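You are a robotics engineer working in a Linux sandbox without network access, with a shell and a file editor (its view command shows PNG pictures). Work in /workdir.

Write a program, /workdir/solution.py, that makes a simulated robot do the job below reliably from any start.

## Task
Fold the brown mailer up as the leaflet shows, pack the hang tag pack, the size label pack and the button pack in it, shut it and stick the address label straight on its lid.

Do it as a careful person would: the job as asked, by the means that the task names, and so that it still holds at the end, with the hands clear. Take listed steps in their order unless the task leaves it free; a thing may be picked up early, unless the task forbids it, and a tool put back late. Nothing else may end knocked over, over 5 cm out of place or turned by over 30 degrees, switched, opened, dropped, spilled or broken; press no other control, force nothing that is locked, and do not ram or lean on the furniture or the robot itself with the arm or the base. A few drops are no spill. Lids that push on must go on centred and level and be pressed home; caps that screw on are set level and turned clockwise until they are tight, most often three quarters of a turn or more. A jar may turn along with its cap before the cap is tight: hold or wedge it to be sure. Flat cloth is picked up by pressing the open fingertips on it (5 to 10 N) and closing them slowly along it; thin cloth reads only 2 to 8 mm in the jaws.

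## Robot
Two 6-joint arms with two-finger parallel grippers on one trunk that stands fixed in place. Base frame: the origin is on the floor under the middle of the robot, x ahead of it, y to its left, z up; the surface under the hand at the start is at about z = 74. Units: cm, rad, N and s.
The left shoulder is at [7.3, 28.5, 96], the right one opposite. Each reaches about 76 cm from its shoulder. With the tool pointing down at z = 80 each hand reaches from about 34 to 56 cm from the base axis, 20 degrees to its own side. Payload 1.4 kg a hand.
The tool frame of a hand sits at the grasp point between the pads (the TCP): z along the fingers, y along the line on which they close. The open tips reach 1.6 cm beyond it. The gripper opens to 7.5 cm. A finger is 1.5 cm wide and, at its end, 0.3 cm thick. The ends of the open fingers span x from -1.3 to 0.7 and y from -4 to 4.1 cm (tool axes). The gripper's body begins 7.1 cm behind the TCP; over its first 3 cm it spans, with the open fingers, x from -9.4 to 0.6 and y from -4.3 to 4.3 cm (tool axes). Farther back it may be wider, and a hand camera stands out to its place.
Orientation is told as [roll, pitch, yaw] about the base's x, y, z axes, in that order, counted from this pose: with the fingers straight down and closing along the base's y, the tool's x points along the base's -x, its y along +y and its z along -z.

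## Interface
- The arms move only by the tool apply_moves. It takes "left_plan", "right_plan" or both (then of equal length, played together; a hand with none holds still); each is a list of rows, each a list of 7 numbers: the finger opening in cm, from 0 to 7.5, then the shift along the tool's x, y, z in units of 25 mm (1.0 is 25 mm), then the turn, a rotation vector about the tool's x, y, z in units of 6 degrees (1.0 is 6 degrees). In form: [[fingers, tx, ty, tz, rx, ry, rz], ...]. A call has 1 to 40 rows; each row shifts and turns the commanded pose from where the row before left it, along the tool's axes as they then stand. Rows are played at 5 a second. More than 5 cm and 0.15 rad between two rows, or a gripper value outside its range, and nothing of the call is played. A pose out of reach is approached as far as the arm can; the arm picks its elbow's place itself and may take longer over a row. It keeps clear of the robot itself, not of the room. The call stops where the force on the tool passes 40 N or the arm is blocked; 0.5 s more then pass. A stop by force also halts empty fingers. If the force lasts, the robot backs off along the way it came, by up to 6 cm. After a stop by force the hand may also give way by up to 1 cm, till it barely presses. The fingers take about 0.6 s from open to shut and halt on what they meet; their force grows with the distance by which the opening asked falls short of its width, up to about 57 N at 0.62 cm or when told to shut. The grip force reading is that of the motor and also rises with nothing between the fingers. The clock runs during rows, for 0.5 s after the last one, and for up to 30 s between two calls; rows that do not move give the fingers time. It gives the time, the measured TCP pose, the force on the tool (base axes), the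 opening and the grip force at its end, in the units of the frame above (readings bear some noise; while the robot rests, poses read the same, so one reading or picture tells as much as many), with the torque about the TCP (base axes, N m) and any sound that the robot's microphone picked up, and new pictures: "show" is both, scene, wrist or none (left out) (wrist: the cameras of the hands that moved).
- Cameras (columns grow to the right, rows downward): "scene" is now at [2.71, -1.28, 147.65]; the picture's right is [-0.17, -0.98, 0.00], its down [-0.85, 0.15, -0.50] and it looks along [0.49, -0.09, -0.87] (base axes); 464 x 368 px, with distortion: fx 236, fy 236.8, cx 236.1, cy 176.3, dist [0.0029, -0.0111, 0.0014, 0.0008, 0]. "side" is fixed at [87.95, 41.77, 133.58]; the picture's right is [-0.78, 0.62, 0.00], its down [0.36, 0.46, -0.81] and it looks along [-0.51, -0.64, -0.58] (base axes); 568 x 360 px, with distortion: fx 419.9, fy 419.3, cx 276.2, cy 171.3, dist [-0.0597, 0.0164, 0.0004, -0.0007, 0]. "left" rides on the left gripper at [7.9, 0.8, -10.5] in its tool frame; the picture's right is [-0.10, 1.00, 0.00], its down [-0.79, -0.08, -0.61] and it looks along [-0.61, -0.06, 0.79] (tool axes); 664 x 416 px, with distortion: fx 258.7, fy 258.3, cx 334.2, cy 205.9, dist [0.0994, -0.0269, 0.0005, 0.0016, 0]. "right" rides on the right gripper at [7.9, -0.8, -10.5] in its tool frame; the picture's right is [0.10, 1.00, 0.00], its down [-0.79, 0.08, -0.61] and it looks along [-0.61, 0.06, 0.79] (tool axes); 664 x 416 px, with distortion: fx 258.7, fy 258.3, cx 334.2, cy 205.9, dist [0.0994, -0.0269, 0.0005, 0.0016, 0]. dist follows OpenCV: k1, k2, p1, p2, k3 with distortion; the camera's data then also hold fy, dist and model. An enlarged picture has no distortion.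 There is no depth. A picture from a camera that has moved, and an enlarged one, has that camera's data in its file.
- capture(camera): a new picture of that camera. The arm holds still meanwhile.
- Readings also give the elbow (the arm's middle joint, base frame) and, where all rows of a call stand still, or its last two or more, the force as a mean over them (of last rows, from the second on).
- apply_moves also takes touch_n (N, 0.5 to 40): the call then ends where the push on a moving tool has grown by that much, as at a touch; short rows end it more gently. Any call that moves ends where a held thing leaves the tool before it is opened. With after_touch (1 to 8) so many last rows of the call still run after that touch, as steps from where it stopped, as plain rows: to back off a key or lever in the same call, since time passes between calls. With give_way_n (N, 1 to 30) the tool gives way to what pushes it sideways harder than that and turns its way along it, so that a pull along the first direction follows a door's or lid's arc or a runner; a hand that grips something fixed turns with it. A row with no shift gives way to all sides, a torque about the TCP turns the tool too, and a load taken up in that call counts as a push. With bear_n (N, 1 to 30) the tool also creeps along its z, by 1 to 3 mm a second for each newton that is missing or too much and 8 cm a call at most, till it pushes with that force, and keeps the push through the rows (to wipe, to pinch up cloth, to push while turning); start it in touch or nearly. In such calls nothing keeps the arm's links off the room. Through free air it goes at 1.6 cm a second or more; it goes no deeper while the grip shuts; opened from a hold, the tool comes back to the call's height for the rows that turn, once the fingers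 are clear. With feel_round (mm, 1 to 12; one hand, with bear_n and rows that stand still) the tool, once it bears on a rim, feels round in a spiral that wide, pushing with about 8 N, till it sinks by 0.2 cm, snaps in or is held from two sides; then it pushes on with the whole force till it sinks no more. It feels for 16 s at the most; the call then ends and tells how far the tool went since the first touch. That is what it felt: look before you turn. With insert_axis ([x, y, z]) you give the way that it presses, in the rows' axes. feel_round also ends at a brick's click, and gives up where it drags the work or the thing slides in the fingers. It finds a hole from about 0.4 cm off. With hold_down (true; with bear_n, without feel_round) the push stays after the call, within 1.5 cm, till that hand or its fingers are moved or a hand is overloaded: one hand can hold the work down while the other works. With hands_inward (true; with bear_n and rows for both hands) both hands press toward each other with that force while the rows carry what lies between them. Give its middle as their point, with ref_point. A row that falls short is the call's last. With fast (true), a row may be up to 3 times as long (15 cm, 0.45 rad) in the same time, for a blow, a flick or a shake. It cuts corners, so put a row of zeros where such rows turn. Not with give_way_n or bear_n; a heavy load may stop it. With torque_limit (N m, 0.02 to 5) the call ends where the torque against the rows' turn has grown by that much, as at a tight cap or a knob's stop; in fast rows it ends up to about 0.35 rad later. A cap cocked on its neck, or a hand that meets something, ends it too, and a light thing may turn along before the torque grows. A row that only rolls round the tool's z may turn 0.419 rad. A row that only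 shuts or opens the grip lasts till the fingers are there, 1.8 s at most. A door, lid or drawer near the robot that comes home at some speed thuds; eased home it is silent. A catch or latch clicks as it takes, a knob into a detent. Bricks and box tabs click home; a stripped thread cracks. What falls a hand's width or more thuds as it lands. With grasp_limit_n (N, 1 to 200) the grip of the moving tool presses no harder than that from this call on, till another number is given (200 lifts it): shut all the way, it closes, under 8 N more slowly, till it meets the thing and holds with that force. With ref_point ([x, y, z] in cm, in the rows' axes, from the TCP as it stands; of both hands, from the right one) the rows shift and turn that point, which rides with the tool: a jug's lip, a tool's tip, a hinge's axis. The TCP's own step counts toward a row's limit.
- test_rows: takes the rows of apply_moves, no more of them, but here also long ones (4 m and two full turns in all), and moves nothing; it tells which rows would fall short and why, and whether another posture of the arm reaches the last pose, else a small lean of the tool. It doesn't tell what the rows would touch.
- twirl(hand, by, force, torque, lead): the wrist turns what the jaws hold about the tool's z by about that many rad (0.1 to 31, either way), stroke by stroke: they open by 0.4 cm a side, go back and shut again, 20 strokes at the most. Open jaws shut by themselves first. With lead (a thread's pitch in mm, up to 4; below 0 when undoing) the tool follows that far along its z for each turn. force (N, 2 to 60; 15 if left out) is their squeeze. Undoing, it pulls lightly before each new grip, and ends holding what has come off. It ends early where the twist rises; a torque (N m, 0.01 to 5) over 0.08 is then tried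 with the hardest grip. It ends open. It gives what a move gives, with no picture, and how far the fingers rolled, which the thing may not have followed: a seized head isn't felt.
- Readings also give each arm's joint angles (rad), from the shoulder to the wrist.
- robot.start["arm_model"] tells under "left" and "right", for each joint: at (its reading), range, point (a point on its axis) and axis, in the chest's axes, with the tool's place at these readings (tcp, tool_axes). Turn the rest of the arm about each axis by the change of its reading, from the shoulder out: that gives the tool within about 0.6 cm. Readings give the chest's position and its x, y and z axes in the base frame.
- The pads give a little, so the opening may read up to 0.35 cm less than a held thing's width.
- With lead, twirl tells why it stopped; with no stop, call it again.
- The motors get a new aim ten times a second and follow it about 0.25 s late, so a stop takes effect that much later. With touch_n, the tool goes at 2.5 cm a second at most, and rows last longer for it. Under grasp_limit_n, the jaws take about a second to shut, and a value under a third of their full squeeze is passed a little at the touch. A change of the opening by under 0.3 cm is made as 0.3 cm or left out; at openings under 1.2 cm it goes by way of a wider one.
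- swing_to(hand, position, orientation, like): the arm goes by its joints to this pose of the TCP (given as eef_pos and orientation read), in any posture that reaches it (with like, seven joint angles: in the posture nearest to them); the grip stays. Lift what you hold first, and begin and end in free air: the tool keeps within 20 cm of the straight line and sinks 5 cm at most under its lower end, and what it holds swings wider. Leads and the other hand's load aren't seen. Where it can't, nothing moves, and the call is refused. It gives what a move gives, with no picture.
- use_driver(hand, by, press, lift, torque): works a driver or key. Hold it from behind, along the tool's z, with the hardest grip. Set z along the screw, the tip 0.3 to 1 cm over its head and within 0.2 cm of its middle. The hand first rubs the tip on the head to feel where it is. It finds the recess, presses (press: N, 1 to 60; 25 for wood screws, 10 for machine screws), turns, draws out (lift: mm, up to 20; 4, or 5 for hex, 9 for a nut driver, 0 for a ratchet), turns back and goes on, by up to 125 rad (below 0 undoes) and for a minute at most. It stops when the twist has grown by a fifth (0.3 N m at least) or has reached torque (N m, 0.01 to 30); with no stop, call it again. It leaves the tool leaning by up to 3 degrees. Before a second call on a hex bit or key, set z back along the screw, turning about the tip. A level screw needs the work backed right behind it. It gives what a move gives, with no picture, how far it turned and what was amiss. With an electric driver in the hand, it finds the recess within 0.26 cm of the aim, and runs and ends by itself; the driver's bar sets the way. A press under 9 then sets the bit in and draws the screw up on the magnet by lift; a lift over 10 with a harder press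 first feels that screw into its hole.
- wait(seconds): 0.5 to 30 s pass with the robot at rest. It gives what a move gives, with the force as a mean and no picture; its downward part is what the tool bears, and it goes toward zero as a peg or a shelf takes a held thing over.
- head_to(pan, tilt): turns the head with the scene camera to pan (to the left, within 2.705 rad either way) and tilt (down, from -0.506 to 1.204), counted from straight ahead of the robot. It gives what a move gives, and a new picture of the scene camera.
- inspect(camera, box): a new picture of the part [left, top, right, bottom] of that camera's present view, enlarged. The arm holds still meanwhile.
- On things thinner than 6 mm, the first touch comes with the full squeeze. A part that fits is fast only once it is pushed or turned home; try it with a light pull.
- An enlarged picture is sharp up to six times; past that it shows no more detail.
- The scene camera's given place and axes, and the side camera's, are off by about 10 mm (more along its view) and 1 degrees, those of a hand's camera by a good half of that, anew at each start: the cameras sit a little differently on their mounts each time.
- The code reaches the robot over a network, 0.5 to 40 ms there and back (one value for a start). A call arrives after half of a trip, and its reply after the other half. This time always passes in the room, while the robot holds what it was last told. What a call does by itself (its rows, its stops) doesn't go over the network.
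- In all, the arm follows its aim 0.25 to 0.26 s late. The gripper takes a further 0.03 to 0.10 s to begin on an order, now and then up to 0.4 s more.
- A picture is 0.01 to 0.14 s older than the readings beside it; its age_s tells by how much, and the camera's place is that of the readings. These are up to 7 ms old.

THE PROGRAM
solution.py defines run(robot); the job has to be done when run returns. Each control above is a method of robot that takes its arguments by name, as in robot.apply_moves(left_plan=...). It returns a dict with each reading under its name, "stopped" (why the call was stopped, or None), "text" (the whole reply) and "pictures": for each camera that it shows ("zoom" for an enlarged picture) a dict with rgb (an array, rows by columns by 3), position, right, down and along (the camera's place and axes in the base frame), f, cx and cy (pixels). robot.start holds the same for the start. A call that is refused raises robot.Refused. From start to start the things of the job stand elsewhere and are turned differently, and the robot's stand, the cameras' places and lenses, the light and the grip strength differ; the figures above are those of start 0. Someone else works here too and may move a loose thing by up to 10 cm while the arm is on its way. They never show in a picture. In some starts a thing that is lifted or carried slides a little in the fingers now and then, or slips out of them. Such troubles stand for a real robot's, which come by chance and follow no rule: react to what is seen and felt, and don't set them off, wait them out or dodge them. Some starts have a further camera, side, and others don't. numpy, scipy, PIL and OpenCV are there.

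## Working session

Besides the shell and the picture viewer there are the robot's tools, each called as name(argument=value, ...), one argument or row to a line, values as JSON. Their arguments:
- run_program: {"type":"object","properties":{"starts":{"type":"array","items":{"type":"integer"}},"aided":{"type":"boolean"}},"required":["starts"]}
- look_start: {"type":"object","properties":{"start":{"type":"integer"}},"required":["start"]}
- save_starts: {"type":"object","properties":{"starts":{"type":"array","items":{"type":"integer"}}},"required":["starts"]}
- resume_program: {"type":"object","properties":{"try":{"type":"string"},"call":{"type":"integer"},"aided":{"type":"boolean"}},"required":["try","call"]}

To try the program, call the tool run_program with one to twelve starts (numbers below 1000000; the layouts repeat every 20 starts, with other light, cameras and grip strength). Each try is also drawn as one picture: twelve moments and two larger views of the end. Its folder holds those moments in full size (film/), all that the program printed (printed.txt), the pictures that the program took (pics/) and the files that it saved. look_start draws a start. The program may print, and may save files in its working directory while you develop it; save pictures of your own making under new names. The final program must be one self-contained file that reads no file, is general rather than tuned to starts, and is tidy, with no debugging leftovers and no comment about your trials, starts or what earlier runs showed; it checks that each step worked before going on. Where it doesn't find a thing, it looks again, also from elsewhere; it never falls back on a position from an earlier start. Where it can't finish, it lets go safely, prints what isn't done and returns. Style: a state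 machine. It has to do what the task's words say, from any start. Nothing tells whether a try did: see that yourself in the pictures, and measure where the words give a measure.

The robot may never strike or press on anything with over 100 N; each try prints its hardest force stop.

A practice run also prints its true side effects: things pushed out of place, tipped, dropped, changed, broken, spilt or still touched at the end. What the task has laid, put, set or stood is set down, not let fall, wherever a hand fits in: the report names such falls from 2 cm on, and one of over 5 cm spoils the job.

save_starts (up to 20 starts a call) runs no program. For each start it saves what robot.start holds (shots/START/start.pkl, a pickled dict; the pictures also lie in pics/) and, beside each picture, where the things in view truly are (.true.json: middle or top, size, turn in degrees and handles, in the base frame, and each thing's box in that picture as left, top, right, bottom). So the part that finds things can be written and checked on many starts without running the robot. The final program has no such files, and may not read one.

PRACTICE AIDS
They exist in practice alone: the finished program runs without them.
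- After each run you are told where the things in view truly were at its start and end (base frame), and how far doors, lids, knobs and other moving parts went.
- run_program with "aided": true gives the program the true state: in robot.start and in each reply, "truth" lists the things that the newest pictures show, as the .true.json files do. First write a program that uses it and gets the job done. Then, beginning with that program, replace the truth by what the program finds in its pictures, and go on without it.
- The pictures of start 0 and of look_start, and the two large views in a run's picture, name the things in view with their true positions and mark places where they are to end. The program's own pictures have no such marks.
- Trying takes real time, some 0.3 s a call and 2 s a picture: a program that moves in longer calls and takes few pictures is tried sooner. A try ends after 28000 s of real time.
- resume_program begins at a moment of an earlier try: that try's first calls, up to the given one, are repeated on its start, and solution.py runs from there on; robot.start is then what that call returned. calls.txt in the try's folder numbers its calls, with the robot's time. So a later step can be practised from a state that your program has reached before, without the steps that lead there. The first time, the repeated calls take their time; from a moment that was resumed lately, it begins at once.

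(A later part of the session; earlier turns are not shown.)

```bash
cd /workdir; cat xl.py; cat dev.py; cat b.sh; cat x1.py
```

```text
C=vec(.6,0,1.6)
LONG={'F':'front','B':'back','lid':'lid','tk':'tuck'}
for a_,b_ in(('l','left'),('r','right')):
    for c_,d_ in(('fe','front ear'),('be','back ear'),('o','outer'),('t','top'),('i','inner'),('w','wing')): LONG[a_+c_]=b_+' '+d_
def fo(b,**k): return {**b.folds,**{LONG[n]:v for n,v in k.items()}}
def hold(b,h,p,R,g=3,n=15):
    b.way(h,[vec(*p,2),vec(*p,.3)],R,g,C); b.go(h,vec(*p,.3),R,g,C,push=vec(0,0,-n))
def rider(b,panel,pt,R,**at):
    """tool pose that rides with a panel: R holds at folds `at`"""
    panel=LONG.get(panel,panel); Rf=panel_frames(fo(b,**at))[panel][0].T@R
    def f(g=None,back=0,push=FREE,part=TIP,**k):
        Q,t=panel_frames(fo(b,**k))[panel]; return b.at(Q@(vec(*pt)-back*Rf[:,2])+t,Q@Rf,g,part,push)
    return f
def pry(b,h,hinge,out,L,R,tops=(19,36),rests=(0,7),press=18,limit=7,x=.6,dbg=False):
    H=b.hands; hinge=vec(*hinge,.3); out=vec(*out,0); s=-np.sign(R[:,1]@out); A=lambda g:vec(x,s*g/2,1.6); ax=np.cross(out,UP); dn=vec(0,0,-press)
    p=hinge-(7.5-L-.55)*out; R0=rot(ax*np.radians(-1))@R
    H.swing(**{h:b.at(p+(0,0,4),R0,7.5,A(7.5))}); b.way(h,[p+(0,0,1),p],R0,7.5,A(7.5))
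    for top,rest in zip(tops,rests):
        b.go(h,p,R0,7.5,A(7.5),dn)
        H.rest(h,0,1,options=dict(grasp_limit_n=limit)); g=H.width(h); b.st('shut',h,part=A(g)); p1=b.where(h,A(g)); b.dz=p1[2]-.25; p1[2]=.3; d=g-L
        way=[]
        for a in np.linspace(0,top,int(top/6)+1)[1:]:
            c,sn=cos_sin(a); way.append(b.at(p1,rot(ax*np.radians(a))@R,0,A(d*c+np.sqrt(L*L-(d*sn)**2)),dn))
        H.move(**{h:way}); b.st('turned',h,part=A(H.width(h)))
        if dbg: b.tr('',[h])
        H.move(options=dict(grasp_limit_n=200),**{h:b.at(p1,rot(ax*np.radians(top*.4))@R,0,A(g),dn)}) if 0 else 0
        H.rest(h,7.5,1,options=dict(grasp_limit_n=200))
        b.go(h,p+(0,0,.6),rot(ax*np.radians(top))@R,7.5,A(7.5))
        if top!=tops[-1]: b.tr('',[h],True); b.go(h,p+(0,0,.6),R0,7.5,A(7.5))
    b.go(h,p+(0,0,6),R0,7.5,A(7.5))
def fork(b,h,wall,th,c,dip,g=None,r=3.6,s=3.7,off=(0,0,0),push=FREE,cam=1):
    sg=-1 if wall=='F' else 1; ct,st=cos_sin(th); rh=vec(sg*ct,0,st); S=SIDE[h]
    d=yawed(-S*c-b.yaw)@vec(cos_sin(dip)[0],0,-cos_sin(dip)[1]); y=unit(np.cross(d,rh)); x=np.cross(y,d)
    if cam*x@rh>0: x,y=-x,-y
    e=-unit(d-(d@rh)*rh); p=vec(sg*5.67,S*8.5,.15)+r*rh+s*e
    return b.at(p+off,np.c_[x,y,d],g,vec(-.6,0,.3),push)
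def take(b,h,stop,out,g=4.2,under=.7,away=4.5):
    """slides open fingers over a raised edge, the lower one `under` below the final pinch line"""
    H=b.hands; y=stop.R[:,1]*np.sign(stop.R[2,1]); o=yawed(b.yaw)@vec(*out,0); p=stop.p+y*(g/2-under)
    H.swing(**{h:Stop(p+o*away+(0,0,5),stop.R,g)}); H.move(**{h:[Stop(p+o*away+(0,0,.7),stop.R,g),Stop(p+o*(away-1),stop.R,g),Stop(p,stop.R,g)]}); b.st('in',h)
    H.move(**{h:[Stop(stop.p+y*(x/2-under),stop.R,x) for x in(3,2)]+[Stop(stop.p,stop.R,1.3)]})
def earp(b,h,wall,th,phi,psi,r,s,g=None,push=FREE,cam=1):
    sg=-1 if wall=='F' else 1; S=SIDE[h]; e=h[0]+('fe' if wall=='F' else 'be'); Q,t=panel_frames(fo(b,**{wall:th,e:phi}))[LONG[e]]
    d=yawed(-S*psi*sg)@vec(0,-S,0); x=np.cross(UP,d); x*=-cam*sg*np.sign(x[0])
    return b.at(Q@vec(sg*(5.67+r),S*(8.5+s),.15)+t,Q@np.c_[x,np.cross(d,x),d],g,TIP,push)
def sched(S,a0,a1,n):
    S=np.array(S,float); return [(a,np.interp(a,S[:,0],S[:,1])) for a in np.linspace(a0,a1,n+1)[1:]]
def drag(b,centre,yaw,n=4):
    H=b.hands; R=down(180); P={h:vec(0,13*SIDE[h],.3) for h in SIDE}
    H.swing(**{h:Stop(b.world(P[h]+(0,0,4))-R@TIP,R,0) for h in SIDE})
    H.move(**{h:[Stop(b.world(P[h]+(0,0,z))-R@TIP,R,0) for z in(1,.2,-.5,-1,-1)] for h in SIDE}); b.st('down')
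    z={h:b.where(h)[2]+74 for h in SIDE}; c0,y0=b.centre,b.yaw; way={h:[] for h in SIDE}
    def spot(h,k): p=c0+k*(centre-c0)+yawed(y0+k*(yaw-y0))@P[h]; p[2]=z[h]; return p
    for h in SIDE:
        way[h].append(Stop(spot(h,0)-R@TIP,R,0,-n*UP))
        for k in np.linspace(0,1,7): way[h].append(Stop(spot(h,k)-R@TIP,R,0,n*(.8*unit(spot(h,k+.01)-spot(h,k))-UP)))
    H.move(step=1,**way); b.st('dragged')
    H.move(**{h:[Stop(H.pose(h)[0]+(0,0,k),R,0) for k in(0,5)] for h in SIDE}); b.centre,b.yaw=centre,yaw
def flank(R,E,e,n,depth):
    """tip place and the tool point that goes there, for a shut finger whose back pushes an edge E"""
    s=np.sign(R[:,1]@(n-e)); t=R@vec(0,-s*.19,.98); ax=np.cross(e,n); t=unit(t-(t@ax)*ax)
    return E+depth*(t if t@n<0 else -e), vec(0,s*.22,1.6)
def pusher(b,panel,edge,out,R,depth,width,L,radial=1.5,dz=0):
    panel=LONG.get(panel,panel); out=vec(*out,0)
    def f(a,load=1,off=(0,0,0)):
        Q,t=panel_frames({**b.folds,panel:a})[panel]; e,n=Q@out,Q[:,2]; r=R(a) if callable(R) else R
        p,part=flank(r,Q@vec(*edge,0)+t,e,n,depth); ft=.022*width*(.4*a+9.6)/(L-(depth if a>70 else 0))
        return b.at(p+off+(0,0,dz),r,0,part,load*(ft*n-radial*e))
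    return f
def hold2(b,h,p,R,n=20):
    b.hands.swing(**{h:b.at(vec(*p,5),R,0,C)}); hold(b,h,p,R,0,n)
def unhold(b,h,up=8):
    H=b.hands; p,R=H.goal(h); H.move(**{h:[Stop(p,R),Stop(p+(0,0,up),R)]})
def overfold(b,h,panel,f,out,a0,top=168,back=100,dbg=False):
    H=b.hands; o=vec(*out,0)
    H.swing(**{h:f(a0,0,2*o+(0,0,5))}); H.move(**{h:[f(a0,0,2*o+(0,0,1)),f(a0,0,1.5*o),f(a0,0)]})
    for A in([a0+5,a0+15,50,65,80],[95,110,125],[140,155,top,top]):
        H.move(**{h:[f(a) for a in A]}); b.st(str(A[-1]),h)
        if dbg: b.tr('',['side',h])
    H.move(**{h:[f(a,k) for a,k in zip(np.linspace(top,back,5)[1:],(.75,.5,.25,0))]+[f(back-10,0,2*o+(0,0,5))]})
def park(b,*hs):
    H=b.hands; H.swing(**{h:Stop(vec(25,31*SIDE[h],74+26),down(180)) for h in hs or SIDE})


def stroke(b,h,hinge,out,L,R,th,top,press=15,limit=6,x=.6,first=False,goal=168,dbg=False):
    H=b.hands; hinge=vec(*hinge,.3); out=vec(*out,0); s=-np.sign(R[:,1]@out); A=lambda g:vec(x,s*g/2,1.6); ax=np.cross(out,UP); dn=vec(0,0,-press)
    d=min(7.5-L*cos_sin(th)[0]-.6,L+.3); p=hinge-d*out; lean=lambda a:rot(ax*np.radians(a))@R; R0=lean(-3); hc=L*cos_sin(th)[1]
    while not H.reaches(h,*b.at(p,lean(top),3,A(3))[:2],.08): top-=2
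    if first: H.swing(**{h:b.at(p+(0,0,hc+3),R0,7.5,A(7.5))})
    H.move(**{h:[b.at(p+(0,0,.6),R0,7.5,A(7.5)),b.at(p,R0,7.5,A(7.5)),b.at(p,R0,7.5,A(7.5),dn)]})
    p1=b.where(h,A(7.5)); b.dz=p1[2]-.25; p1[2]=.3; d=(hinge-p1)@out
    if th<31:
        H.move(options=dict(grasp_limit_n=limit),**{h:[b.at(p1,R0,d+1,A(7.2),dn-k*out) for k in(1,2,3,4,5)]}); g=H.width(h); print('  shut g',g,'d %.2f'%d,'dz %.2f'%b.dz,'th %.0f'%np.degrees(np.arccos(min(1,(g-d)/L))),'(%.0f)'%th)
        if g<d+L*cos_sin(45)[0]: th=np.degrees(np.arccos(max(0,(g-d)/L)))
    if th<31:
        d1=g-L*cos_sin(th)[0]
        def gp(a): c,sn=cos_sin(a); return d1*c+np.sqrt(max(1,L*L-(d1*sn+hc)**2))
        H.move(turn=8.2,**{h:[b.at(p1,lean(a),gp(a)-1.5,A(gp(a)),dn-5*out) for a in np.linspace(0,top,int(top/8)+2)[1:]]}); a=top; gg=gp(a)
    else:
        top=min(top,np.degrees(np.arcsin(min(1,(L-1.5)/d)))); end=min(goal,90+top+np.degrees(np.arcsin(min(1,d*cos_sin(top)[0]/L)))); way=[]
        for t in np.linspace(th,end,int((end-th)/8)+2):
            a=np.interp(t,[th,130,150,170],[0,top,top,top-(15 if d>L-.3 else 0)])
            gg=d*cos_sin(a)[0]+L*cos_sin(t-a)[0] if t<90+a else d*cos_sin(t)[1]/cos_sin(t-a)[1]
            gg=np.clip(gg+.25,1.25,7.5); way.append(b.at(p1,lean(a),gg,A(gg),dn-3*out*(t>90)))
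        H.move(turn=8.2,options=dict(grasp_limit_n=3*limit),**{h:way+way[-1:]*2}); print('  d %.2f end %.0f top %.0f'%(d,end,top))
    g=H.width(h); print('  pred g %.2f'%gg,g,b.where(h,A(g))-p1); b.tr('',[h,'side'] if dbg else [h]); p1=b.where(h,A(g)); p1[2]=.3
    H.move(options=dict(grasp_limit_n=200),**{h:[b.at(p1,lean(a*(1-.2*k)),g+(7.5-g)*k/4,A(g+(7.5-g)*k/4),dn) for k in(1,2,3,4)]+[b.at(p1,lean(0),7.5,A(7.5),dn)]})
    p1=b.where(h,A(7.5)); H.move(**{h:[b.at(p1,lean(0),7.5,A(7.5),dn),b.at(p1,lean(0),7.5,A(7.5)),b.at(p1+(0,0,1),lean(0),7.5,A(7.5))]})
def fold(b,h,panel,hinge,out,L,R,top,limit,goal=168,dbg=False,until=84,n=8):
    first=True; name=LONG[panel]; H=b.hands
    for i in range(n):
        th=b.folds[name]
        if th>until: break
        stroke(b,h,hinge,out,L,R,th,top,limit=limit,first=first,goal=goal,dbg=dbg); first=False; b.tr('rest',[h,'scene','side'],True)
    p,R=H.goal(h); H.move(**{h:Stop(p+(0,0,8),R)})
def front_ear(b,h,top=166,s0=3.7,r=3.4,cycles=1):
    H=b.hands; S=SIDE[h]; name=h+' front ear'; o=OTHER[h]
    hold2(b,o,(1,-S*13),tool(o,10,25,180),15)
    def f(a,g=None,up=0):
        Q,t=panel_frames({**b.folds,name:a})[name]; z=Q@vec(1,0,0); x=Q@vec(0,-S,0)
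        return b.at(Q@vec(-5.67-r-up,S*(8.5+s0),.15)+t,np.c_[x,np.cross(z,x),z],g,C)
    a0=max(b.folds[name],-10); a1=a0
    while not H.reaches(h,*f(a1)[:2],.04): a1+=2
    def start(up):
        s=f(a1,4,up); return Stop(s.p+f(a0,4,up).p-s.p,s.R,4)
    H.swing(**{h:start(6)}); H.move(**{h:start(0)}); b.st('in %.0f'%a1,h,part=C); b.tr('',[h])
    H.move(**{h:[f(a1,3),f(a1+3,0)]}); H.rest(h,0,2); b.st('shut',h,part=C)
    for k in range(cycles):
        H.move(**{h:[f(a) for a in np.arange(a1+10 if k==0 else 100,top,12)]+[f(top)]*2}); b.st('top',h,part=C); b.tr('',[h,'side'])
        H.move(**{h:[f(a) for a in np.linspace(top,88,7)]})
    H.rest(h,2.5,1); H.move(**{h:f(88,2.5,7)}); unhold(b,o); b.tr('rest',[h,'side','scene'],True)
def tilted(b,stop,S,tau):
    """the stop as it goes when the box is tipped by tau about its edge on side S"""
    Q=yawed(b.yaw)@leftward(-S*tau)@yawed(-b.yaw); c=b.world((0,S*8.83,.1)); return stop._replace(p=c+Q@(stop.p-c),R=Q@stop.R)
def ear_grip(b,h,B0,lam,r=2.9,s=2.6):
    name=h+' back ear'; S=SIDE[h]; Rf=panel_frames({**b.folds,'back':B0,name:90})[name][0].T@ahead(lam)@down(180)
    def f(B,g=None,back=0,push=FREE,e=None):
        Q,t=panel_frames({**b.folds,'back':B,name:b.folds[name] if e is None else e})[name]
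        return b.at(Q@(vec(5.67+r,S*(8.5+s),.15)-back*Rf[:,2])+t,Q@Rf,g,TIP,push)
    return f
def crank(b,mid=46,end=86):
    H=b.hands; fr=ear_grip(b,'right',0,3); fl=ear_grip(b,'left',mid,3,2.7,2.7)
    H.swing(right=fr(0,4,7)); H.move(right=fr(0,4)); H.rest('right',0,1); b.st('pinch','right')
    H.move(right=[fr(a,push=-1.5*UP) for a in np.linspace(0,mid,7)]); b.tr('mid',['side','scene'])
    H.swing(left=fl(mid,4,7)); H.move(left=fl(mid,4)); b.tr('',['left']); H.rest('left',0,1); b.st('pinch','left')
    H.move(right=fr(mid,0)); H.rest('right',3,1); H.move(right=fr(mid,3,8)); park(b,'right')
    H.move(left=[fl(a,push=-2*UP) for a in np.linspace(mid,end,7)]+[fl(end,push=-8*UP,e=90)]); b.st('held','left'); b.folds['back']=end; b.folds['left back ear']=90
    b.grip=tuple(fl(end,push=-8*UP))
def chain(b,h,u0=.3,lam=28,r2=2.7,r1=4.9,tau=18,dbg=True):
    H=b.hands; S=SIDE[h]; o=OTHER[h]
    def face(panel,v,O,I):
        Q,t=panel_frames({**b.folds,h+' outer':O,h+' top':I/2,h+' inner':I/2})[h+' '+panel]; return Q@vec(u0,S*v,0)+t,Q[:,2]
    def att(beta): return leftward(-S*beta)@ahead(lam)@down(180)
    def one(O,I,beta=68,off=0,load=1,g=0):
        p,n=face('inner',15.81+r2,O,I); F=.255*min(O,.4*O+9.6)/(r2+6.5*cos_sin(I)[0])
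        return b.at(p+off,att(beta),g,vec(.6,-S*(g/2+.2),1.6),load*F*n)
    def two(I,gap=.05,O=90):
        p2,n=face('inner',15.81+r2,O,I); p1,m=face('outer',8.83+r1,O,I); p1=p1-gap*m; p1[2]=min(p1[2],p2[2]); d=p2-p1
        beta=np.degrees(np.arctan2(d[2],abs(d[1]))); g=max(1.3,np.linalg.norm(d)-.2*(I<100))
        return b.at(p1,att(beta),g,vec(.6,S*g/2,1.6),1.5*m*(I<140))
    look=lambda tag:(b.st(tag,h),b.tr('',['side',h,o,'scene']),b.zoom('side',(0,S*9,5),12)) if dbg else 0
    H.move(**{o:[tilted(b,Stop(*b.grip),-S,t) for t in(tau/2,tau)]}); b.tr('tilt',['side','scene'])
    s0=tilted(b,one(0,0,off=vec(0,0,-1.6),load=0),-S,tau); back=s0._replace(p=s0.p+yawed(b.yaw)@vec(0,S*6,0))
    H.swing(**{h:back._replace(p=back.p+(0,0,6))}); H.move(**{h:[back,s0]}); look('under')
    K=[(0,0,1),(8,4,.8),(18,8,.5),(28,12,.2),(36,15,0)]
    H.move(**{h:[tilted(b,one(O,I),-S,tau*k) for O,I,k in K],o:[tilted(b,Stop(*b.grip),-S,tau*k) for O,I,k in K]}); look('36')
    H.move(**{h:[one(O,I) for O,I in((50,19),(64,23),(78,27),(89,31))]}); look('89'); b.ck('o89')
    H.move(**{h:[one(89,31,g=g) for g in(1.5,3,4)]+[two(I) for I in(35,50,70,90)]}); look('90')
    H.move(**{h:[two(I) for I in(105,120,135,150)]}); look('150'); b.ck('i150')
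    H.move(**{h:[two(I) for I in(160,170)]}); look('170')
    s=b.at((u0,S*8.5,3.7),att(0),0,C); H.move(**{h:[s]*5}); look('shut')
    H.rest(h,3,2); look('open'); H.move(**{h:b.at((u0-4,S*8.5,12),att(0),3,C)})

def inner_strokes(b,h,u=-1,lam=22,top=36,until=44,dbg=False):
    S=SIDE[h]; first=True; H=b.hands
    for i in range(5):
        th=b.folds[h+' top']+b.folds[h+' inner']
        if th>until: break
        stroke(b,h,(u,S*15.45),(0,S),6.3,ahead(lam)@down(180),th,top,limit=5,first=first,goal=135,dbg=dbg); first=False; b.tr('rest',[h,'scene','side'],True)
    p,R=H.goal(h); H.move(**{h:Stop(p+(0,0,8),R)})
def lift_outer(b,h,lam=15,r=3.6,end=90,dbg=False):
    H=b.hands; S=SIDE[h]; o=OTHER[h]; name=h+' inner'
    hold2(b,o,(0,-S*3),tool(o,10,25,180),15)
    I0=b.folds[h+' top']+b.folds[name]; k=b.folds[h+' top']/I0
    def f(O,I,g=None,up=0,load=0):
        Q,t=panel_frames({**b.folds,h+' outer':O,h+' top':k*I,name:(1-k)*I})[name]; R=leftward(-S*(90-O-I))@ahead(lam)@down(180)
        n=panel_frames({**b.folds,h+' outer':O})[h+' outer'][0][:,2]
        return b.at(Q@vec(0,S*(15.81+r),.15)+t-up*R[:,2],R,g,C,load*n*.255*min(O,.4*O+9.6)/6.5)
    I1=max(I0,55); s=f(0,I0,4); s1=f(0,I1,4); s=Stop(s.p+s.R@C-s1.R@C,s1.R,4)
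    H.swing(**{h:s._replace(p=s.p-5*s.R[:,2])}); H.move(**{h:s}); b.st('in',h,part=C); b.tr('',[h])
    H.move(**{h:[f(0,I1,3),f(0,I1,0)]}); H.rest(h,0,2); b.st('shut',h,part=C)
    Is=lambda O:np.interp(O,[0,40,90],[I1,I1,25])
    H.move(**{h:[f(O,Is(O),load=1) for O in list(np.arange(10,end,10))+[end,end]]}); b.st('top',h,part=C); b.tr('',[h,'side',o])
    H.move(**{h:[f(O,I) for O,I in((75,28),(60,32),(46,36))]}); H.rest(h,3,1); H.move(**{h:f(46,36,3,7)}); unhold(b,o); b.tr('rest',[h,o,'side','scene'],True)

def roll(b,h,u0=2.5,lam=43,z1=4.3,dbg=True,ku=.2):
    H=b.hands; S=SIDE[h]; o=OTHER[h]; O0,i0=b.folds[h+' outer'],b.folds[h+' inner']; P=vec(.65,0,-6.2)
    def att(beta): return leftward(-S*beta)@ahead(lam)@down(180)
    def two(O,t,i,r2,gap=.2,off=0,load=1):
        P=panel_frames({**b.folds,h+' outer':O,h+' top':t,h+' inner':i}); Q,c=P[h+' inner']; n=Q[:,2]; e=S*Q[:,1]; p2=Q@vec(u0,S*(15.81+r2),0)+c
        Q,c=P[h+' outer']; m=Q[:,2]; p1=Q@vec(u0,S*(8.83+z1),-gap)+c; d=p2-p1
        beta=np.clip(np.degrees(np.arctan2(d[2],-S*d[1])),0,np.interp(O,[45,85],[38,56])); g=np.clip(np.hypot(d[1],max(d[2],0)),1.3,5)
        F=.24*max(0,min(i-i0+3,.4*i+9.6))/r2; G=max(0,.255*(O-O0)-F*(r2+7*cos_sin(t+i)[0]))/z1*(O>85); f=load*(F*n+G*m); f[0]=ku*abs(f[1])
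        return b.at(p2-off*n,att(beta),g,vec(.3,-S*g/2,1.6),f)
    look=lambda tag:(b.st(tag,h),b.tr('',['side',h])) if dbg else 0
    s=two(O0,0,i0,2.4,off=2.8,load=0); H.swing(**{h:s._replace(p=s.p+yawed(b.yaw)@vec(-3,S*3,7))}); H.move(**{h:[s._replace(p=s.p+yawed(b.yaw)@vec(-2,S*2.5,1)),s,two(O0,0,i0,2.4,load=0)]}); look('at')
    H.move(**{h:[two(*x) for x in((55,3,i0+3,2.4),(70,6,i0+10,2.5),(85,8,60,2.6),(88,10,74,2.7),(89,12,88,2.8))]}); look('100')
    H.move(**{h:[two(*x,gap=.1) for x in((89,12,105,2.9),(89,12,122,3),(89,20,132,3.2))]}); look('152')
    s=lambda z,g,n=0:b.at((u0,S*(9.1-g/2),z),att(0),g,TIP,vec(0,0,-n))._replace(part=P if n else TIP)
    H.move(**{h:[s(3.5,2),s(3,1.6),s(2.6,1.3),s(2,1.3,8)]}); look('deep'); b.ck('deep'+h[0])
    latch(b,h,u0,lam)
def latch(b,h,u0=2.5,lam=43,dbg=True):
    H=b.hands; S=SIDE[h]; P=vec(.65,0,-6.2); R=ahead(lam)@down(180); H.clicks=0
    look=lambda tag:(b.st(tag,h),b.tr('',['side',h])) if dbg else 0
    s=lambda z,g,n=0:b.at((u0,S*8.5,z),R,g,TIP,vec(0,0,-n))._replace(part=P if n else TIP)
    H.move(**{h:[s(1.7,1.3,12)]*2}); look('12'); H.rest(h,0,4,options=dict(grasp_limit_n=4)); look('shut'); print(H.last[h+'_grasp_force'])
    for n in(18,24,29,33,36):
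        H.move(**{h:[s(1.7,0,n)]*2}); look(str(n))
        if H.clicks>=2 and n>30: break
    H.move(**{h:s(1.7,1.3,3)},options=dict(grasp_limit_n=200)); H.move(**{h:s(2.5,1.3)}); H.move(**{h:b.at((u0,S*8.5,2.5),R,3)}); look('open'); H.move(**{h:b.at((u0-7,S*8.5,10),R,3)})
def hold_wall(b,h,n=10,lam=35):
    H=b.hands; S=SIDE[h]; f=lambda z,g,n=0:b.at((1-(z-3)*.7,S*8.5,z),ahead(lam)@down(180),g,TIP,-n*UP)
    H.swing(**{h:f(10,3.5)}); H.move(**{h:f(3,3.5)}); H.rest(h,0,2); H.move(**{h:f(3,0,n)}); b.st('wall',h)
def let_go(b,h,g=3,back=9):
    H=b.hands; p,R=H.pose(h); H.move(**{h:Stop(p,R)}); H.rest(h,g,2); H.move(**{h:Stop(p-back*R[:,2],R)})
def pack(b,centre,yaw,level,width):
    H=b.hands; h='right'; c=vec(*centre[:2],74.)+b.gauge[0]; best=None; G=vec(0,0,.9)
    for al in range(0,50,5):
        for cam in(yaw,yaw+180):
            R=yawed(cam-180)@ahead(al)@down(180); z=.35+.7*cos_sin(al)[0]+.65*cos_sin(al)[1]
            if best is None and all(H.reaches(h,c+(0,0,z+k)-R@G,R,.12) for k in(0,9)): best=al,R,z
    al,R,z=best; print('pack lean',al); s=lambda k,g:Stop(c+(0,0,z+k)-R@G,R,g)
    H.swing(right=s(9,width+2)); H.move(right=[s(2.5,width+2),s(0,width+2)]); H.rest(h,0,3,options=dict(grasp_limit_n=15)); print('w',H.width(h)); H.move(right=s(9,0))
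    t=lambda k,g,u=.6,v=0,f=9:b.at((u,v,z+.3+k),ahead(f)@leftward(al)@down(270),g,G); k=1.7*level+.35
    p=H.goal(h)[0]; q=b.local(p)
    if q[1]>-24 and q[0]>3: H.move(right=Stop(b.world((q[0]-2,-26,q[2])),R))
    H.swing(right=t(9,0,-1,-22,15)); H.move(right=[t(9,0,-.5,0,15),t(k+1.5,0),t(k-.2,0)]); H.rest(h,0,1); b.st('down',h,part=G); H.rest(h,width+.7,2,options=dict(grasp_limit_n=200)); H.move(right=[t(k+2,None),t(9,None,-.5,0,15),t(10,None,-1,-22,15)])
def wing_grip(b,h,t=45,a=7.4,w=3.9):
    S=SIDE[h]; ct,st=cos_sin(t); z=vec(-ct,-S*st,0); x=vec(-st,S*ct,0); R=np.c_[x,np.cross(z,x),z]
    def f(phi,g=None,back=0,lam=None,push=FREE,turn=0):
        Q,c=panel_frames({**b.folds,h+' wing':phi,'lid':b.folds['lid'] if lam is None else lam})[h+' wing']; return b.at(Q@(vec(11.97+a,S*(7.66+w),.15)-back*z)+c,Q@rot(vec(S*np.radians(turn),0,0))@R,g,push=push)
    return f
def wings(b,top=114,end=96,lid=47,a=6.5,w=3.8):
    H=b.hands; L=wing_grip(b,'left',25,7.6,4.2); R=wing_grip(b,'right',50); l0=b.folds['lid']
    H.swing(left=L(0,4,5,turn=12),right=R(0,4,5,turn=12)); H.move(left=L(0,4),right=R(0,4)); H.move(left=[L(0,0)]*4,right=[R(0,0)]*4); b.st('shut'); b.tr()
    A=list(np.arange(12,top,12))+[top,top]; H.move(left=[L(min(x,30)) for x in A],right=[R(x) for x in A]); b.st('top'); b.tr()
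    r=.6*(top-16); H.move(left=[L(x) for x in np.linspace(30,60,5)],right=[R(x) for x in np.linspace(top,r,5)]); H.rest('right',3,1); H.move(right=R(r,3,6))
    def f(phi,lam,off=0):
        Q,c=panel_frames({**b.folds,'right wing':phi,'lid':lam})['right wing']; F=.22*max(0,min(phi-r,.4*phi+9.6))/w
        return b.at(Q@vec(11.97+a,-(7.66+w),-off)+c,tool('right',0,40,180),0,vec(.4*(1-phi/100),0,1.6),F*Q[:,2]*(off==0))
    s=f(r,l0,3.5); H.swing(right=s._replace(p=s.p+(0,0,5))); H.move(right=[s,f(r,l0)]); b.st('touch'); b.tr()
    dn=-5*UP; K=np.linspace(0,1,6)[1:]; F=lambda x:f(x,l0).push@yawed(b.yaw)
    H.move(left=[L(60+k*(end-60),push=dn-F(r+k*(100-r))) for k in K],right=[f(r+k*(100-r),l0) for k in K]); b.st('in'); b.tr('',['scene','side','left']); b.ck('W')
    A=list(np.linspace(l0,lid,7)[1:])+[lid]; H.move(left=[L(end,lam=x,push=dn*.5-F(100)) for x in A],right=[f(100,x) for x in A]); b.st('tilted'); b.tr('',['scene','side','left'])
    H.move(left=[L(90,lam=lid)]*2,right=[f(88,lid,k) for k in(.01,3)]); H.rest('left',1.4,2); H.move(left=L(90,1.4,5,lid)); b.tr('rest',['scene','side','left','right'],True)
def tilt(b,end=96,lid=50,a=6.5,w=3.8,r=59):
    H=b.hands; L=wing_grip(b,'left',25,7.6,4.2); l0=b.folds['lid']; dn=-5*UP
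    def f(phi,lam,off=0):
        Q,c=panel_frames({**b.folds,'right wing':phi,'lid':lam})['right wing']; F=.22*max(0,min(phi-r,.4*phi+9.6))/w
        return b.at(Q@vec(11.97+a,-(7.66+w),-off)+c,tool('right',0,40,180),0,vec(.4*(1-phi/100),0,1.6),F*Q[:,2]*(off==0))
    F=lambda x:f(x,l0).push@yawed(b.yaw)
    A=list(np.linspace(l0,lid,7)[1:])+[lid]; H.move(left=[L(end,lam=x,push=dn*.5-F(100)) for x in A],right=[f(100,x) for x in A])
    H.move(left=[L(90,lam=lid,push=dn*.5)]*2,right=[f(88,lid,k) for k in(.01,3)]); b.tr('tilted',['scene','side','left'])
    s=on_lid(b,lid,3); H.move(right=[Stop(H.goal('right')[0]+(0,0,6),s.R),s,on_lid(b,lid)]); b.st('lid')
    H.move(left=L(90,lam=lid)); H.rest('left',1.4,2); H.move(left=L(90,1.4,5,lid)); b.tr('left off',['scene','side','left','right'],True)
def on_lid(b,lam,off=0,a=4.5,v=-2,n=1):
    Q,c=panel_frames({**b.folds,'lid':lam})['lid']; F=.34*(.4*lam+9.6)/a/cos_sin(lam)[1]*n
    return b.at(Q@vec(11.97+a,v,-off)+c,tool('right',0,35,180),0,vec(.3,0,1.6),-F*UP*(off==0))
def on_tuck(b,lam,th,off=0,r=4.2,v=1,mu=.5):
    Q,c=panel_frames({**b.folds,'lid':lam,'tuck':th})['tuck']; F=.32*min(th,.4*th+9.6)/r
    return b.at(Q@vec(22.95+r,v,-off)+c,tool('left',np.interp(th,[0,60,105],[15,20,50]),25,180),0,vec(np.interp(th,[20,50,70],[.6,0,-.5]),0,1.6),F*(Q[:,2]-mu*Q[:,0]*np.interp(th,[70,100],[1,0]))*(off==0))
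def tuck(b,lid=50):
    H=b.hands; look=lambda t:(b.st(t),b.tr('',['scene','side','left','right']))
    s=on_tuck(b,lid,0,3); p,R=H.goal('left'); H.move(left=Stop(p+(0,5,9),R)); H.swing(left=s._replace(p=s.p+(0,2,4))); H.move(left=[s,on_tuck(b,lid,0)]); look('0'); b.ck('T0')
    for A in((15,30,45),(60,75,90),(100,110,110)):
        H.move(left=[on_tuck(b,lid,x) for x in A]); look(str(A[-1]))
    for A in(((56,110),(62,108)),((66,106),(69,103))):
        H.move(left=[on_tuck(b,l,x,r=4.2-(l-50)*.04) for l,x in A],right=[on_lid(b,l,n=1.5) for l,x in A]); look(str(A[-1]))
    H.move(left=[on_tuck(b,69,90,k) for k in(.5,4)]); look('off')
    H.move(right=[on_lid(b,l,n=2.5) for l in(76,83,90,92)]); look('down')
    H.move(right=[on_lid(b,90,k) for k in(.01,4)]); look('free')
# ---------------------------------------------------------------- DEV ONLY
import pickle,base64,zlib
np.set_printoptions(precision=2,suppress=True,linewidth=200)
SHORT={'front wall':'F','back wall':'B','left front ear':'lfe','right front ear':'rfe','left back ear':'lbe','right back ear':'rbe','left outer wall':'lo','left wall top':'lt','left inner wall':'li','right outer wall':'ro','right wall top':'rt','right inner wall':'ri','lid':'lid','tuck flap':'tk','left lid wing':'lw','right lid wing':'rw'}
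class Counting:
    def __init__(s,r): s._r=r; s.n=0; s.start=r.start; s.Refused=r.Refused
    def __getattr__(s,k):
        f=getattr(s._r,k)
        def g(**kw):
            if k=='apply_moves' and globals().get('TEST'):
                s.n+=1; t=s._r.test_rows(**{a:v for a,v in kw.items() if a.endswith('_plan')})['text']
                if 'fall short' in t: print('   SHORT',s.n+1,t[t.find('(row'):][:130])
            s.n+=1; r=f(**kw)
            if r.get('stopped'): print('   STOP',s.n,r['stopped'][:260])
            for l in r.get('text','').split('\n'):
                if any(w in l.lower() for w in('sound','heard','click','thud','microph')): print('   SOUND',s.n,l[:90])
            return r
        return g
class Dev(Job):
    def __init__(s,robot):
        ck=globals().get('CKPT'); robot=Counting(robot); s.T={}; s.now={}
        if not ck: Job.__init__(s,robot); s.name=None; return
        d=pickle.loads(zlib.decompress(base64.b64decode(ck))); s.__dict__.update(d['job']); s.robot=robot; robot.n=d['n']; s.name=d['name']
        s.hands=object.__new__(Hands); s.hands.__dict__.update(d['hands']); s.hands.robot=robot; s.hands.arm={}; s.hands.clicks=0
        for h in SIDE: a=s.hands.arm[h]=object.__new__(Arm); a.__dict__.update(d['arm'][h])
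        if 'aim' in d['hands']: s.hands.want=s.hands.__dict__.pop('aim'); s.hands.give={h:np.zeros(6) for h in SIDE}
        if np.abs(vec(*robot.start['right_eef_pos'])-s.hands.last['right_eef_pos']).max()>.3 or np.abs(vec(*robot.start['left_eef_pos'])-s.hands.last['left_eef_pos']).max()>.3:
            s.hands.last=robot.start; print('resynced')
            for h in SIDE: s.hands.resync(h); s.hands.opening[h]=min(7.5,s.hands.width(h))
    def ck(s,name):
        H={k:v for k,v in s.hands.__dict__.items() if k not in('robot','arm')}; H['last']={k:v for k,v in H['last'].items() if k not in('pictures','truth')}
        d=dict(job={k:v for k,v in s.__dict__.items() if k not in('robot','hands')},hands=H,arm={h:a.__dict__ for h,a in s.hands.arm.items()},n=s.robot.n,name=name)
        open(f'ck_{name}.txt','w').write(f"{s.robot.n} "+base64.b64encode(zlib.compress(pickle.dumps(d))).decode())
    def tr(s,tag='',cams=('scene','side'),use=False):
        T={}
        for c in cams: T.update({t['name'].replace('brown mailer ',''):t for t in s.robot.capture(camera=c).get('truth',[])})
        s.T=T; s.now.update({v:T[k]['now'] for k,v in SHORT.items() if k in T}); t=T.get('brown mailer')
        print('>>',tag,(t['centre'],t['yaw']+90,t['tilt']) if t else '?',' '.join(f"{v}={T[k]['now']:.0f}" for k,v in SHORT.items() if k in T and abs(T[k]['now'])>0.6))
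        if use:
            for k in SHORT:
                if k in T: s.folds[k.replace(' wall top',' top').replace(' wall','').replace(' flap','').replace('lid wing','wing')]=T[k]['now']
        if t and use:
            if not hasattr(s,'gauge'): s.gauge=s.centre-vec(*t['centre'][:2],74),s.yaw-t['yaw']-90
            s.centre=vec(*t['centre'][:2],74)+s.gauge[0]; s.yaw=t['yaw']+90+s.gauge[1]
    def st(s,tag,*hs,part=TIP):
        for h in hs or SIDE:
            p,R=s.hands.pose(h); c,Rc=s.hands.goal(h); B=yawed(s.yaw)
            print(tag,h[0],'tip',s.where(h,part),'e',(p+R@part-c-Rc@part)@B,'er %.0f'%np.degrees(np.linalg.norm(rotvec(R@Rc.T))),'f',(s.hands.force(h)@B).round(1),'read',(vec(*s.hands.last[h+'_contact_force'])@B).round(0),'g',s.hands.width(h))
    def zoom(s,cam='side',p=(0,0,5),rad=14):
        v=View(s.robot.capture(camera=cam)['pictures'][cam],vec(0,0)); P=s.world(p); x,y=v.pixels(P); r=v.focal[0]*rad/np.linalg.norm(P-v.p); rx=r*v.size[0]/v.size[1]
        s.robot.inspect(camera=cam,box=[int(max(0,x-rx)),int(max(0,y-r)),int(min(v.size[0],x+rx)),int(min(v.size[1],y+r))])
    def go(s,h,*a,step=2,options=None,**k): return s.hands.move(step=step,options=options,**{h:s.at(*a,**k)})
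    def way(s,h,pts,R,g=None,part=TIP,push=FREE,**k): return s.hands.move(**k,**{h:[s.at(p,R,g,part,push) for p in pts]})
#!/bin/bash
# b.sh exp.py [RUN ckname]
cd /workdir; cat p1_core.py p2_see.py p3_job.py dev.py $1 > solution.py
if [ -n "$2" ]; then d=$(ls -d runs/$2* | tail -1); read n c < <(cat $d/ck_$3.txt; echo); echo "CKPT='$c'" >> solution.py; echo "try $(basename $d) call $n"; fi
python3 -m py_compile solution.py
def run(robot):
    b=Dev(robot); H=b.hands
    tilt(b); b.ck('T'); tuck(b); H.move(**{h:Stop(H.goal(h)[0]+(0,7*SIDE[h],7),H.goal(h)[1]) for h in SIDE}); park(b); b.tr('',['scene','side'],True); b.ck('S'); b.zoom('scene')
```

```bash
cd /workdir; cat p3_job.py; cat ck2.py; cat t1.py; cat mon.py; cat off.py
```

```text
# ---------------------------------------------------------------- the job

# Looks at the flat blank that calibrate the left hand: tip u, v, z, lean ahead, lean leftward, camera side.
CALIBRATION_LOOKS = [
    (-4, -2, 14, 15, -45, 240), (0, 4, 16, -20, -45, 240), (-6, -3, 10, 0, 5, 220), (0, 4, 10, 35, 15, 220),
    (0, 9, 12, 5, -45, 150), (-4, 6, 13, 40, -20, 130), (-7, 6, 13, 15, 10, 90), (10, 7, 11, 35, -15, 70),
    (3, 9, 15, 35, -10, 60), (-1, 9, 13, 0, -30, 50)]


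def tool(h, forward, inward, camera):
    """A tool attitude told for the left hand, mirrored for the right one; inward leans the tip towards the other hand."""
    s = SIDE[h]
    return ahead(forward) @ leftward(-s * inward) @ down(s * camera)


def pointing(h, compass, dip, roll):
    """The same for a tool that points to a compass direction and dips below the horizon; at roll 0 its camera is on top."""
    s = SIDE[h]
    return yawed(s * compass) @ ahead(90 - dip) @ down(s * roll)


class Job:
    def __init__(self, robot):
        self.robot = robot
        self.hands = Hands(robot)
        self.white = {}                      # each camera's tint of the table
        self.head_errors = np.zeros(6)
        self.mount = {}
        self.centre, self.yaw = None, 0.0    # the mailer's frame
        self.folds = {name: 0.0 for name in PANELS}

    # ---- frames

    def world(self, point):
        return self.centre + np.asarray(point, float) @ yawed(self.yaw).T

    def local(self, point):
        return (point - self.centre) @ yawed(self.yaw)

    def at(self, point, R, g=None, part=TIP, push=FREE):
        """The stop that puts a part of the tool at a point, all in the mailer's frame."""
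        B = yawed(self.yaw)
        return Stop(self.world(point) - B @ R @ part, B @ R, g, None if push is None else B @ push, part)

    def where(self, h, part=TIP):
        p, R = self.hands.pose(h)
        return self.local(p + R @ part)

    def on(self, panel, point, folds=None):
        """A point of the flat blank as the folds carry it, and the direction in which its panel's inner face looks."""
        R, t = panel_frames({**self.folds, **(folds or {})})[panel]
        return R @ point + t, R[:, 2]

    # ---- looking

    def head_view(self, picture):
        view = View(picture, self.white.get("scene"))
        self.white["scene"] = view.white
        view.p, view.R = head_pose(view, self.head_errors)
        return view

    def overview(self):
        self.hands.last = self.robot.head_to(pan=0.0, tilt=1.05)
        return self.head_view(self.hands.last["pictures"]["scene"])

    def close_up(self, overview, points, border=4):
        pixels = overview.pixels(np.asarray(points))
        low, high = pixels.min(0) - border, pixels.max(0) + border
        half = max((high - low) / overview.size).clip(1 / 6, 1) * overview.size / 2
        middle = np.clip((low + high) / 2, half, overview.size - half)
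        box = [int(x) for x in np.r_[middle - half, middle + half]]
        return self.head_view(self.robot.inspect(camera="scene", box=box)["pictures"]["zoom"])

    def park(self, *hs):
        """Takes hands up and out of the head camera's view of the mailer."""
        hs = hs or SIDE
        low = {h: self.hands.goal(h) for h in hs if self.hands.goal(h)[0][2] < TABLE + 14}
        if low:
            self.hands.move(step=3, **{h: Stop(vec(p[0], p[1], TABLE + 15), R) for h, (p, R) in low.items()})
        self.hands.swing(**{h: Stop(vec(28, 29 * SIDE[h], TABLE + 24), down(180)) for h in hs})

    def find_blank(self, with_head=False):
        overview = self.overview()
        self.centre, self.yaw, share = search_blank(overview)
        if share < 0.5:
            raise Trouble("the flat mailer is not in view")
        corners = [(u, v, 0) for *_, outline in PANELS.values() for u, v in outline]
        view = self.close_up(overview, self.world(corners))
        self.centre, self.yaw, errors, share = fit_blank(view, self.centre, self.yaw, with_head)
        self.head_errors += errors
        return share

    def calibrate_hand(self, h):
        hands, shots = self.hands, []
        for u, v, z, forward, sideways, camera in CALIBRATION_LOOKS:
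            R = tool(h, forward, -sideways, camera)
            hands.swing(**{h: Stop(self.centre + vec(u, v * SIDE[h], z) - R @ TIP, R, 7.5)})
            shots.append((hands.rest(h, show="wrist")["pictures"][h], hands.joints(h)))
        whites = np.array([View(picture).white for picture, _ in shots])
        self.white[h] = np.median(whites, 0)
        shots = [(View(picture, self.white[h]), q) for picture, q in shots]
        p, R = hands.reading(h)
        self.mount[h] = R.T @ (shots[-1][0].p - p), R.T @ shots[-1][0].R
        hands.arm[h].errors, share = fit_arm(hands.arm[h], shots, self.mount[h], hands.width(h), self.centre, self.yaw)
        self.park(h)
        return share

# pose checker with the new names
from off import *
import geom, chk as _c
from geom import sheet
LONG={'F':'front','B':'back','lid':'lid','tk':'tuck'}
for a,b in(('l','left'),('r','right')):
    for c,d in(('fe','front ear'),('be','back ear'),('o','outer'),('t','top'),('i','inner'),('w','wing')): LONG[a+c]=b+' '+d
def on(panel,pt,ang):
    f={n:0 for n in PANELS}; f.update({LONG[k]:v for k,v in ang.items()}); R,t=panel_frames(f)[LONG.get(panel,panel)]; return R@vec(*pt)+t
chk=_c.chk
def aim(h,az,el,roll=0):
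    """told for the left hand: pointing to compass az, el below the horizon, camera on top at roll 0; roll>0 turns camera to the pointing direction's left"""
    s=SIDE[h]; return yawed(s*az)@ahead(90-el)@down(s*roll)
from ck2 import *
base=dict(F=89,B=87,lfe=90,rfe=90,lbe=90,rbe=90,lo=90,ro=90,lt=88,rt=88,li=92,ri=92)
def wing(h,phi,lam,t=25,a=7.6,w=4.2,g=.3,slip=0):
    S=SIDE[h]; f={n:0 for n in PANELS}; ang={**base,'lw':phi,'rw':phi,'lid':lam}; f.update({LONG[k]:v for k,v in ang.items()})
    Q,c=panel_frames(f)[h+' wing']; ct,st=cos_sin(t-slip); z=vec(-ct,-S*st,0); x=vec(-st,S*ct,0); R=Q@np.c_[x,np.cross(z,x),z]
    return ang,(Q@vec(11.97+a,S*(7.66+w),.15)+c,R,g)
ims=[]
for phi,lam,slip in((0,0,0),(45,0,0),(95,0,0),(95,25,0),(95,50,0),(95,50,20)):
    ang,L=wing('left',phi,lam,slip=slip); _,R=wing('right',phi,lam,slip=slip)
    chk(f'{phi} {lam} {slip}',ang,L,R,(38,-5.5,74),ims=ims,views=((200,25),))
sheet(ims,3)
import sys,glob,cv2,numpy as np
# mon.py run pattern cols width [i j k...]
d=sorted(glob.glob(f'/workdir/runs/{sys.argv[1]}*'))[-1]; f=sorted(sum([glob.glob(f'{d}/pics/*{p}*.png') for p in sys.argv[2].split(',')],[]))
cols=int(sys.argv[3]); W=int(sys.argv[4])
if len(sys.argv)>5: f=eval('f['+sys.argv[5]+']') if ':' in sys.argv[5] else [f[int(i)] for i in sys.argv[5:]]
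ims=[]
for x in f:
    i=cv2.imread(x); H=int(W*0.66); k=min(W/i.shape[1],H/i.shape[0]); i=cv2.resize(i,None,fx=k,fy=k,interpolation=cv2.INTER_AREA if k<1 else cv2.INTER_CUBIC)
    i=(255*(i/255.)**0.75).astype(np.uint8)
    o=np.zeros((H,W,3),np.uint8); o[:i.shape[0],:i.shape[1]]=i[:H,:W]; cv2.putText(o,x.split('/')[-1][:-4],(3,14),0,.5,(0,0,255),1); ims.append(o)
ims+=[ims[0]*0]*(-len(ims)%cols)
cv2.imwrite('/workdir/v/m.png',np.vstack([np.hstack(ims[r:r+cols]) for r in range(0,len(ims),cols)])); print(d,len(f))
import pickle
exec(open('/workdir/p1_core.py').read()); exec(open('/workdir/p2_see.py').read()); exec(open('/workdir/p3_job.py').read())
np.set_printoptions(precision=2,suppress=True,linewidth=200)
S=pickle.load(open('/workdir/shots/9/start.pkl','rb'))
class FR: start=S
H=Hands(FR)
```

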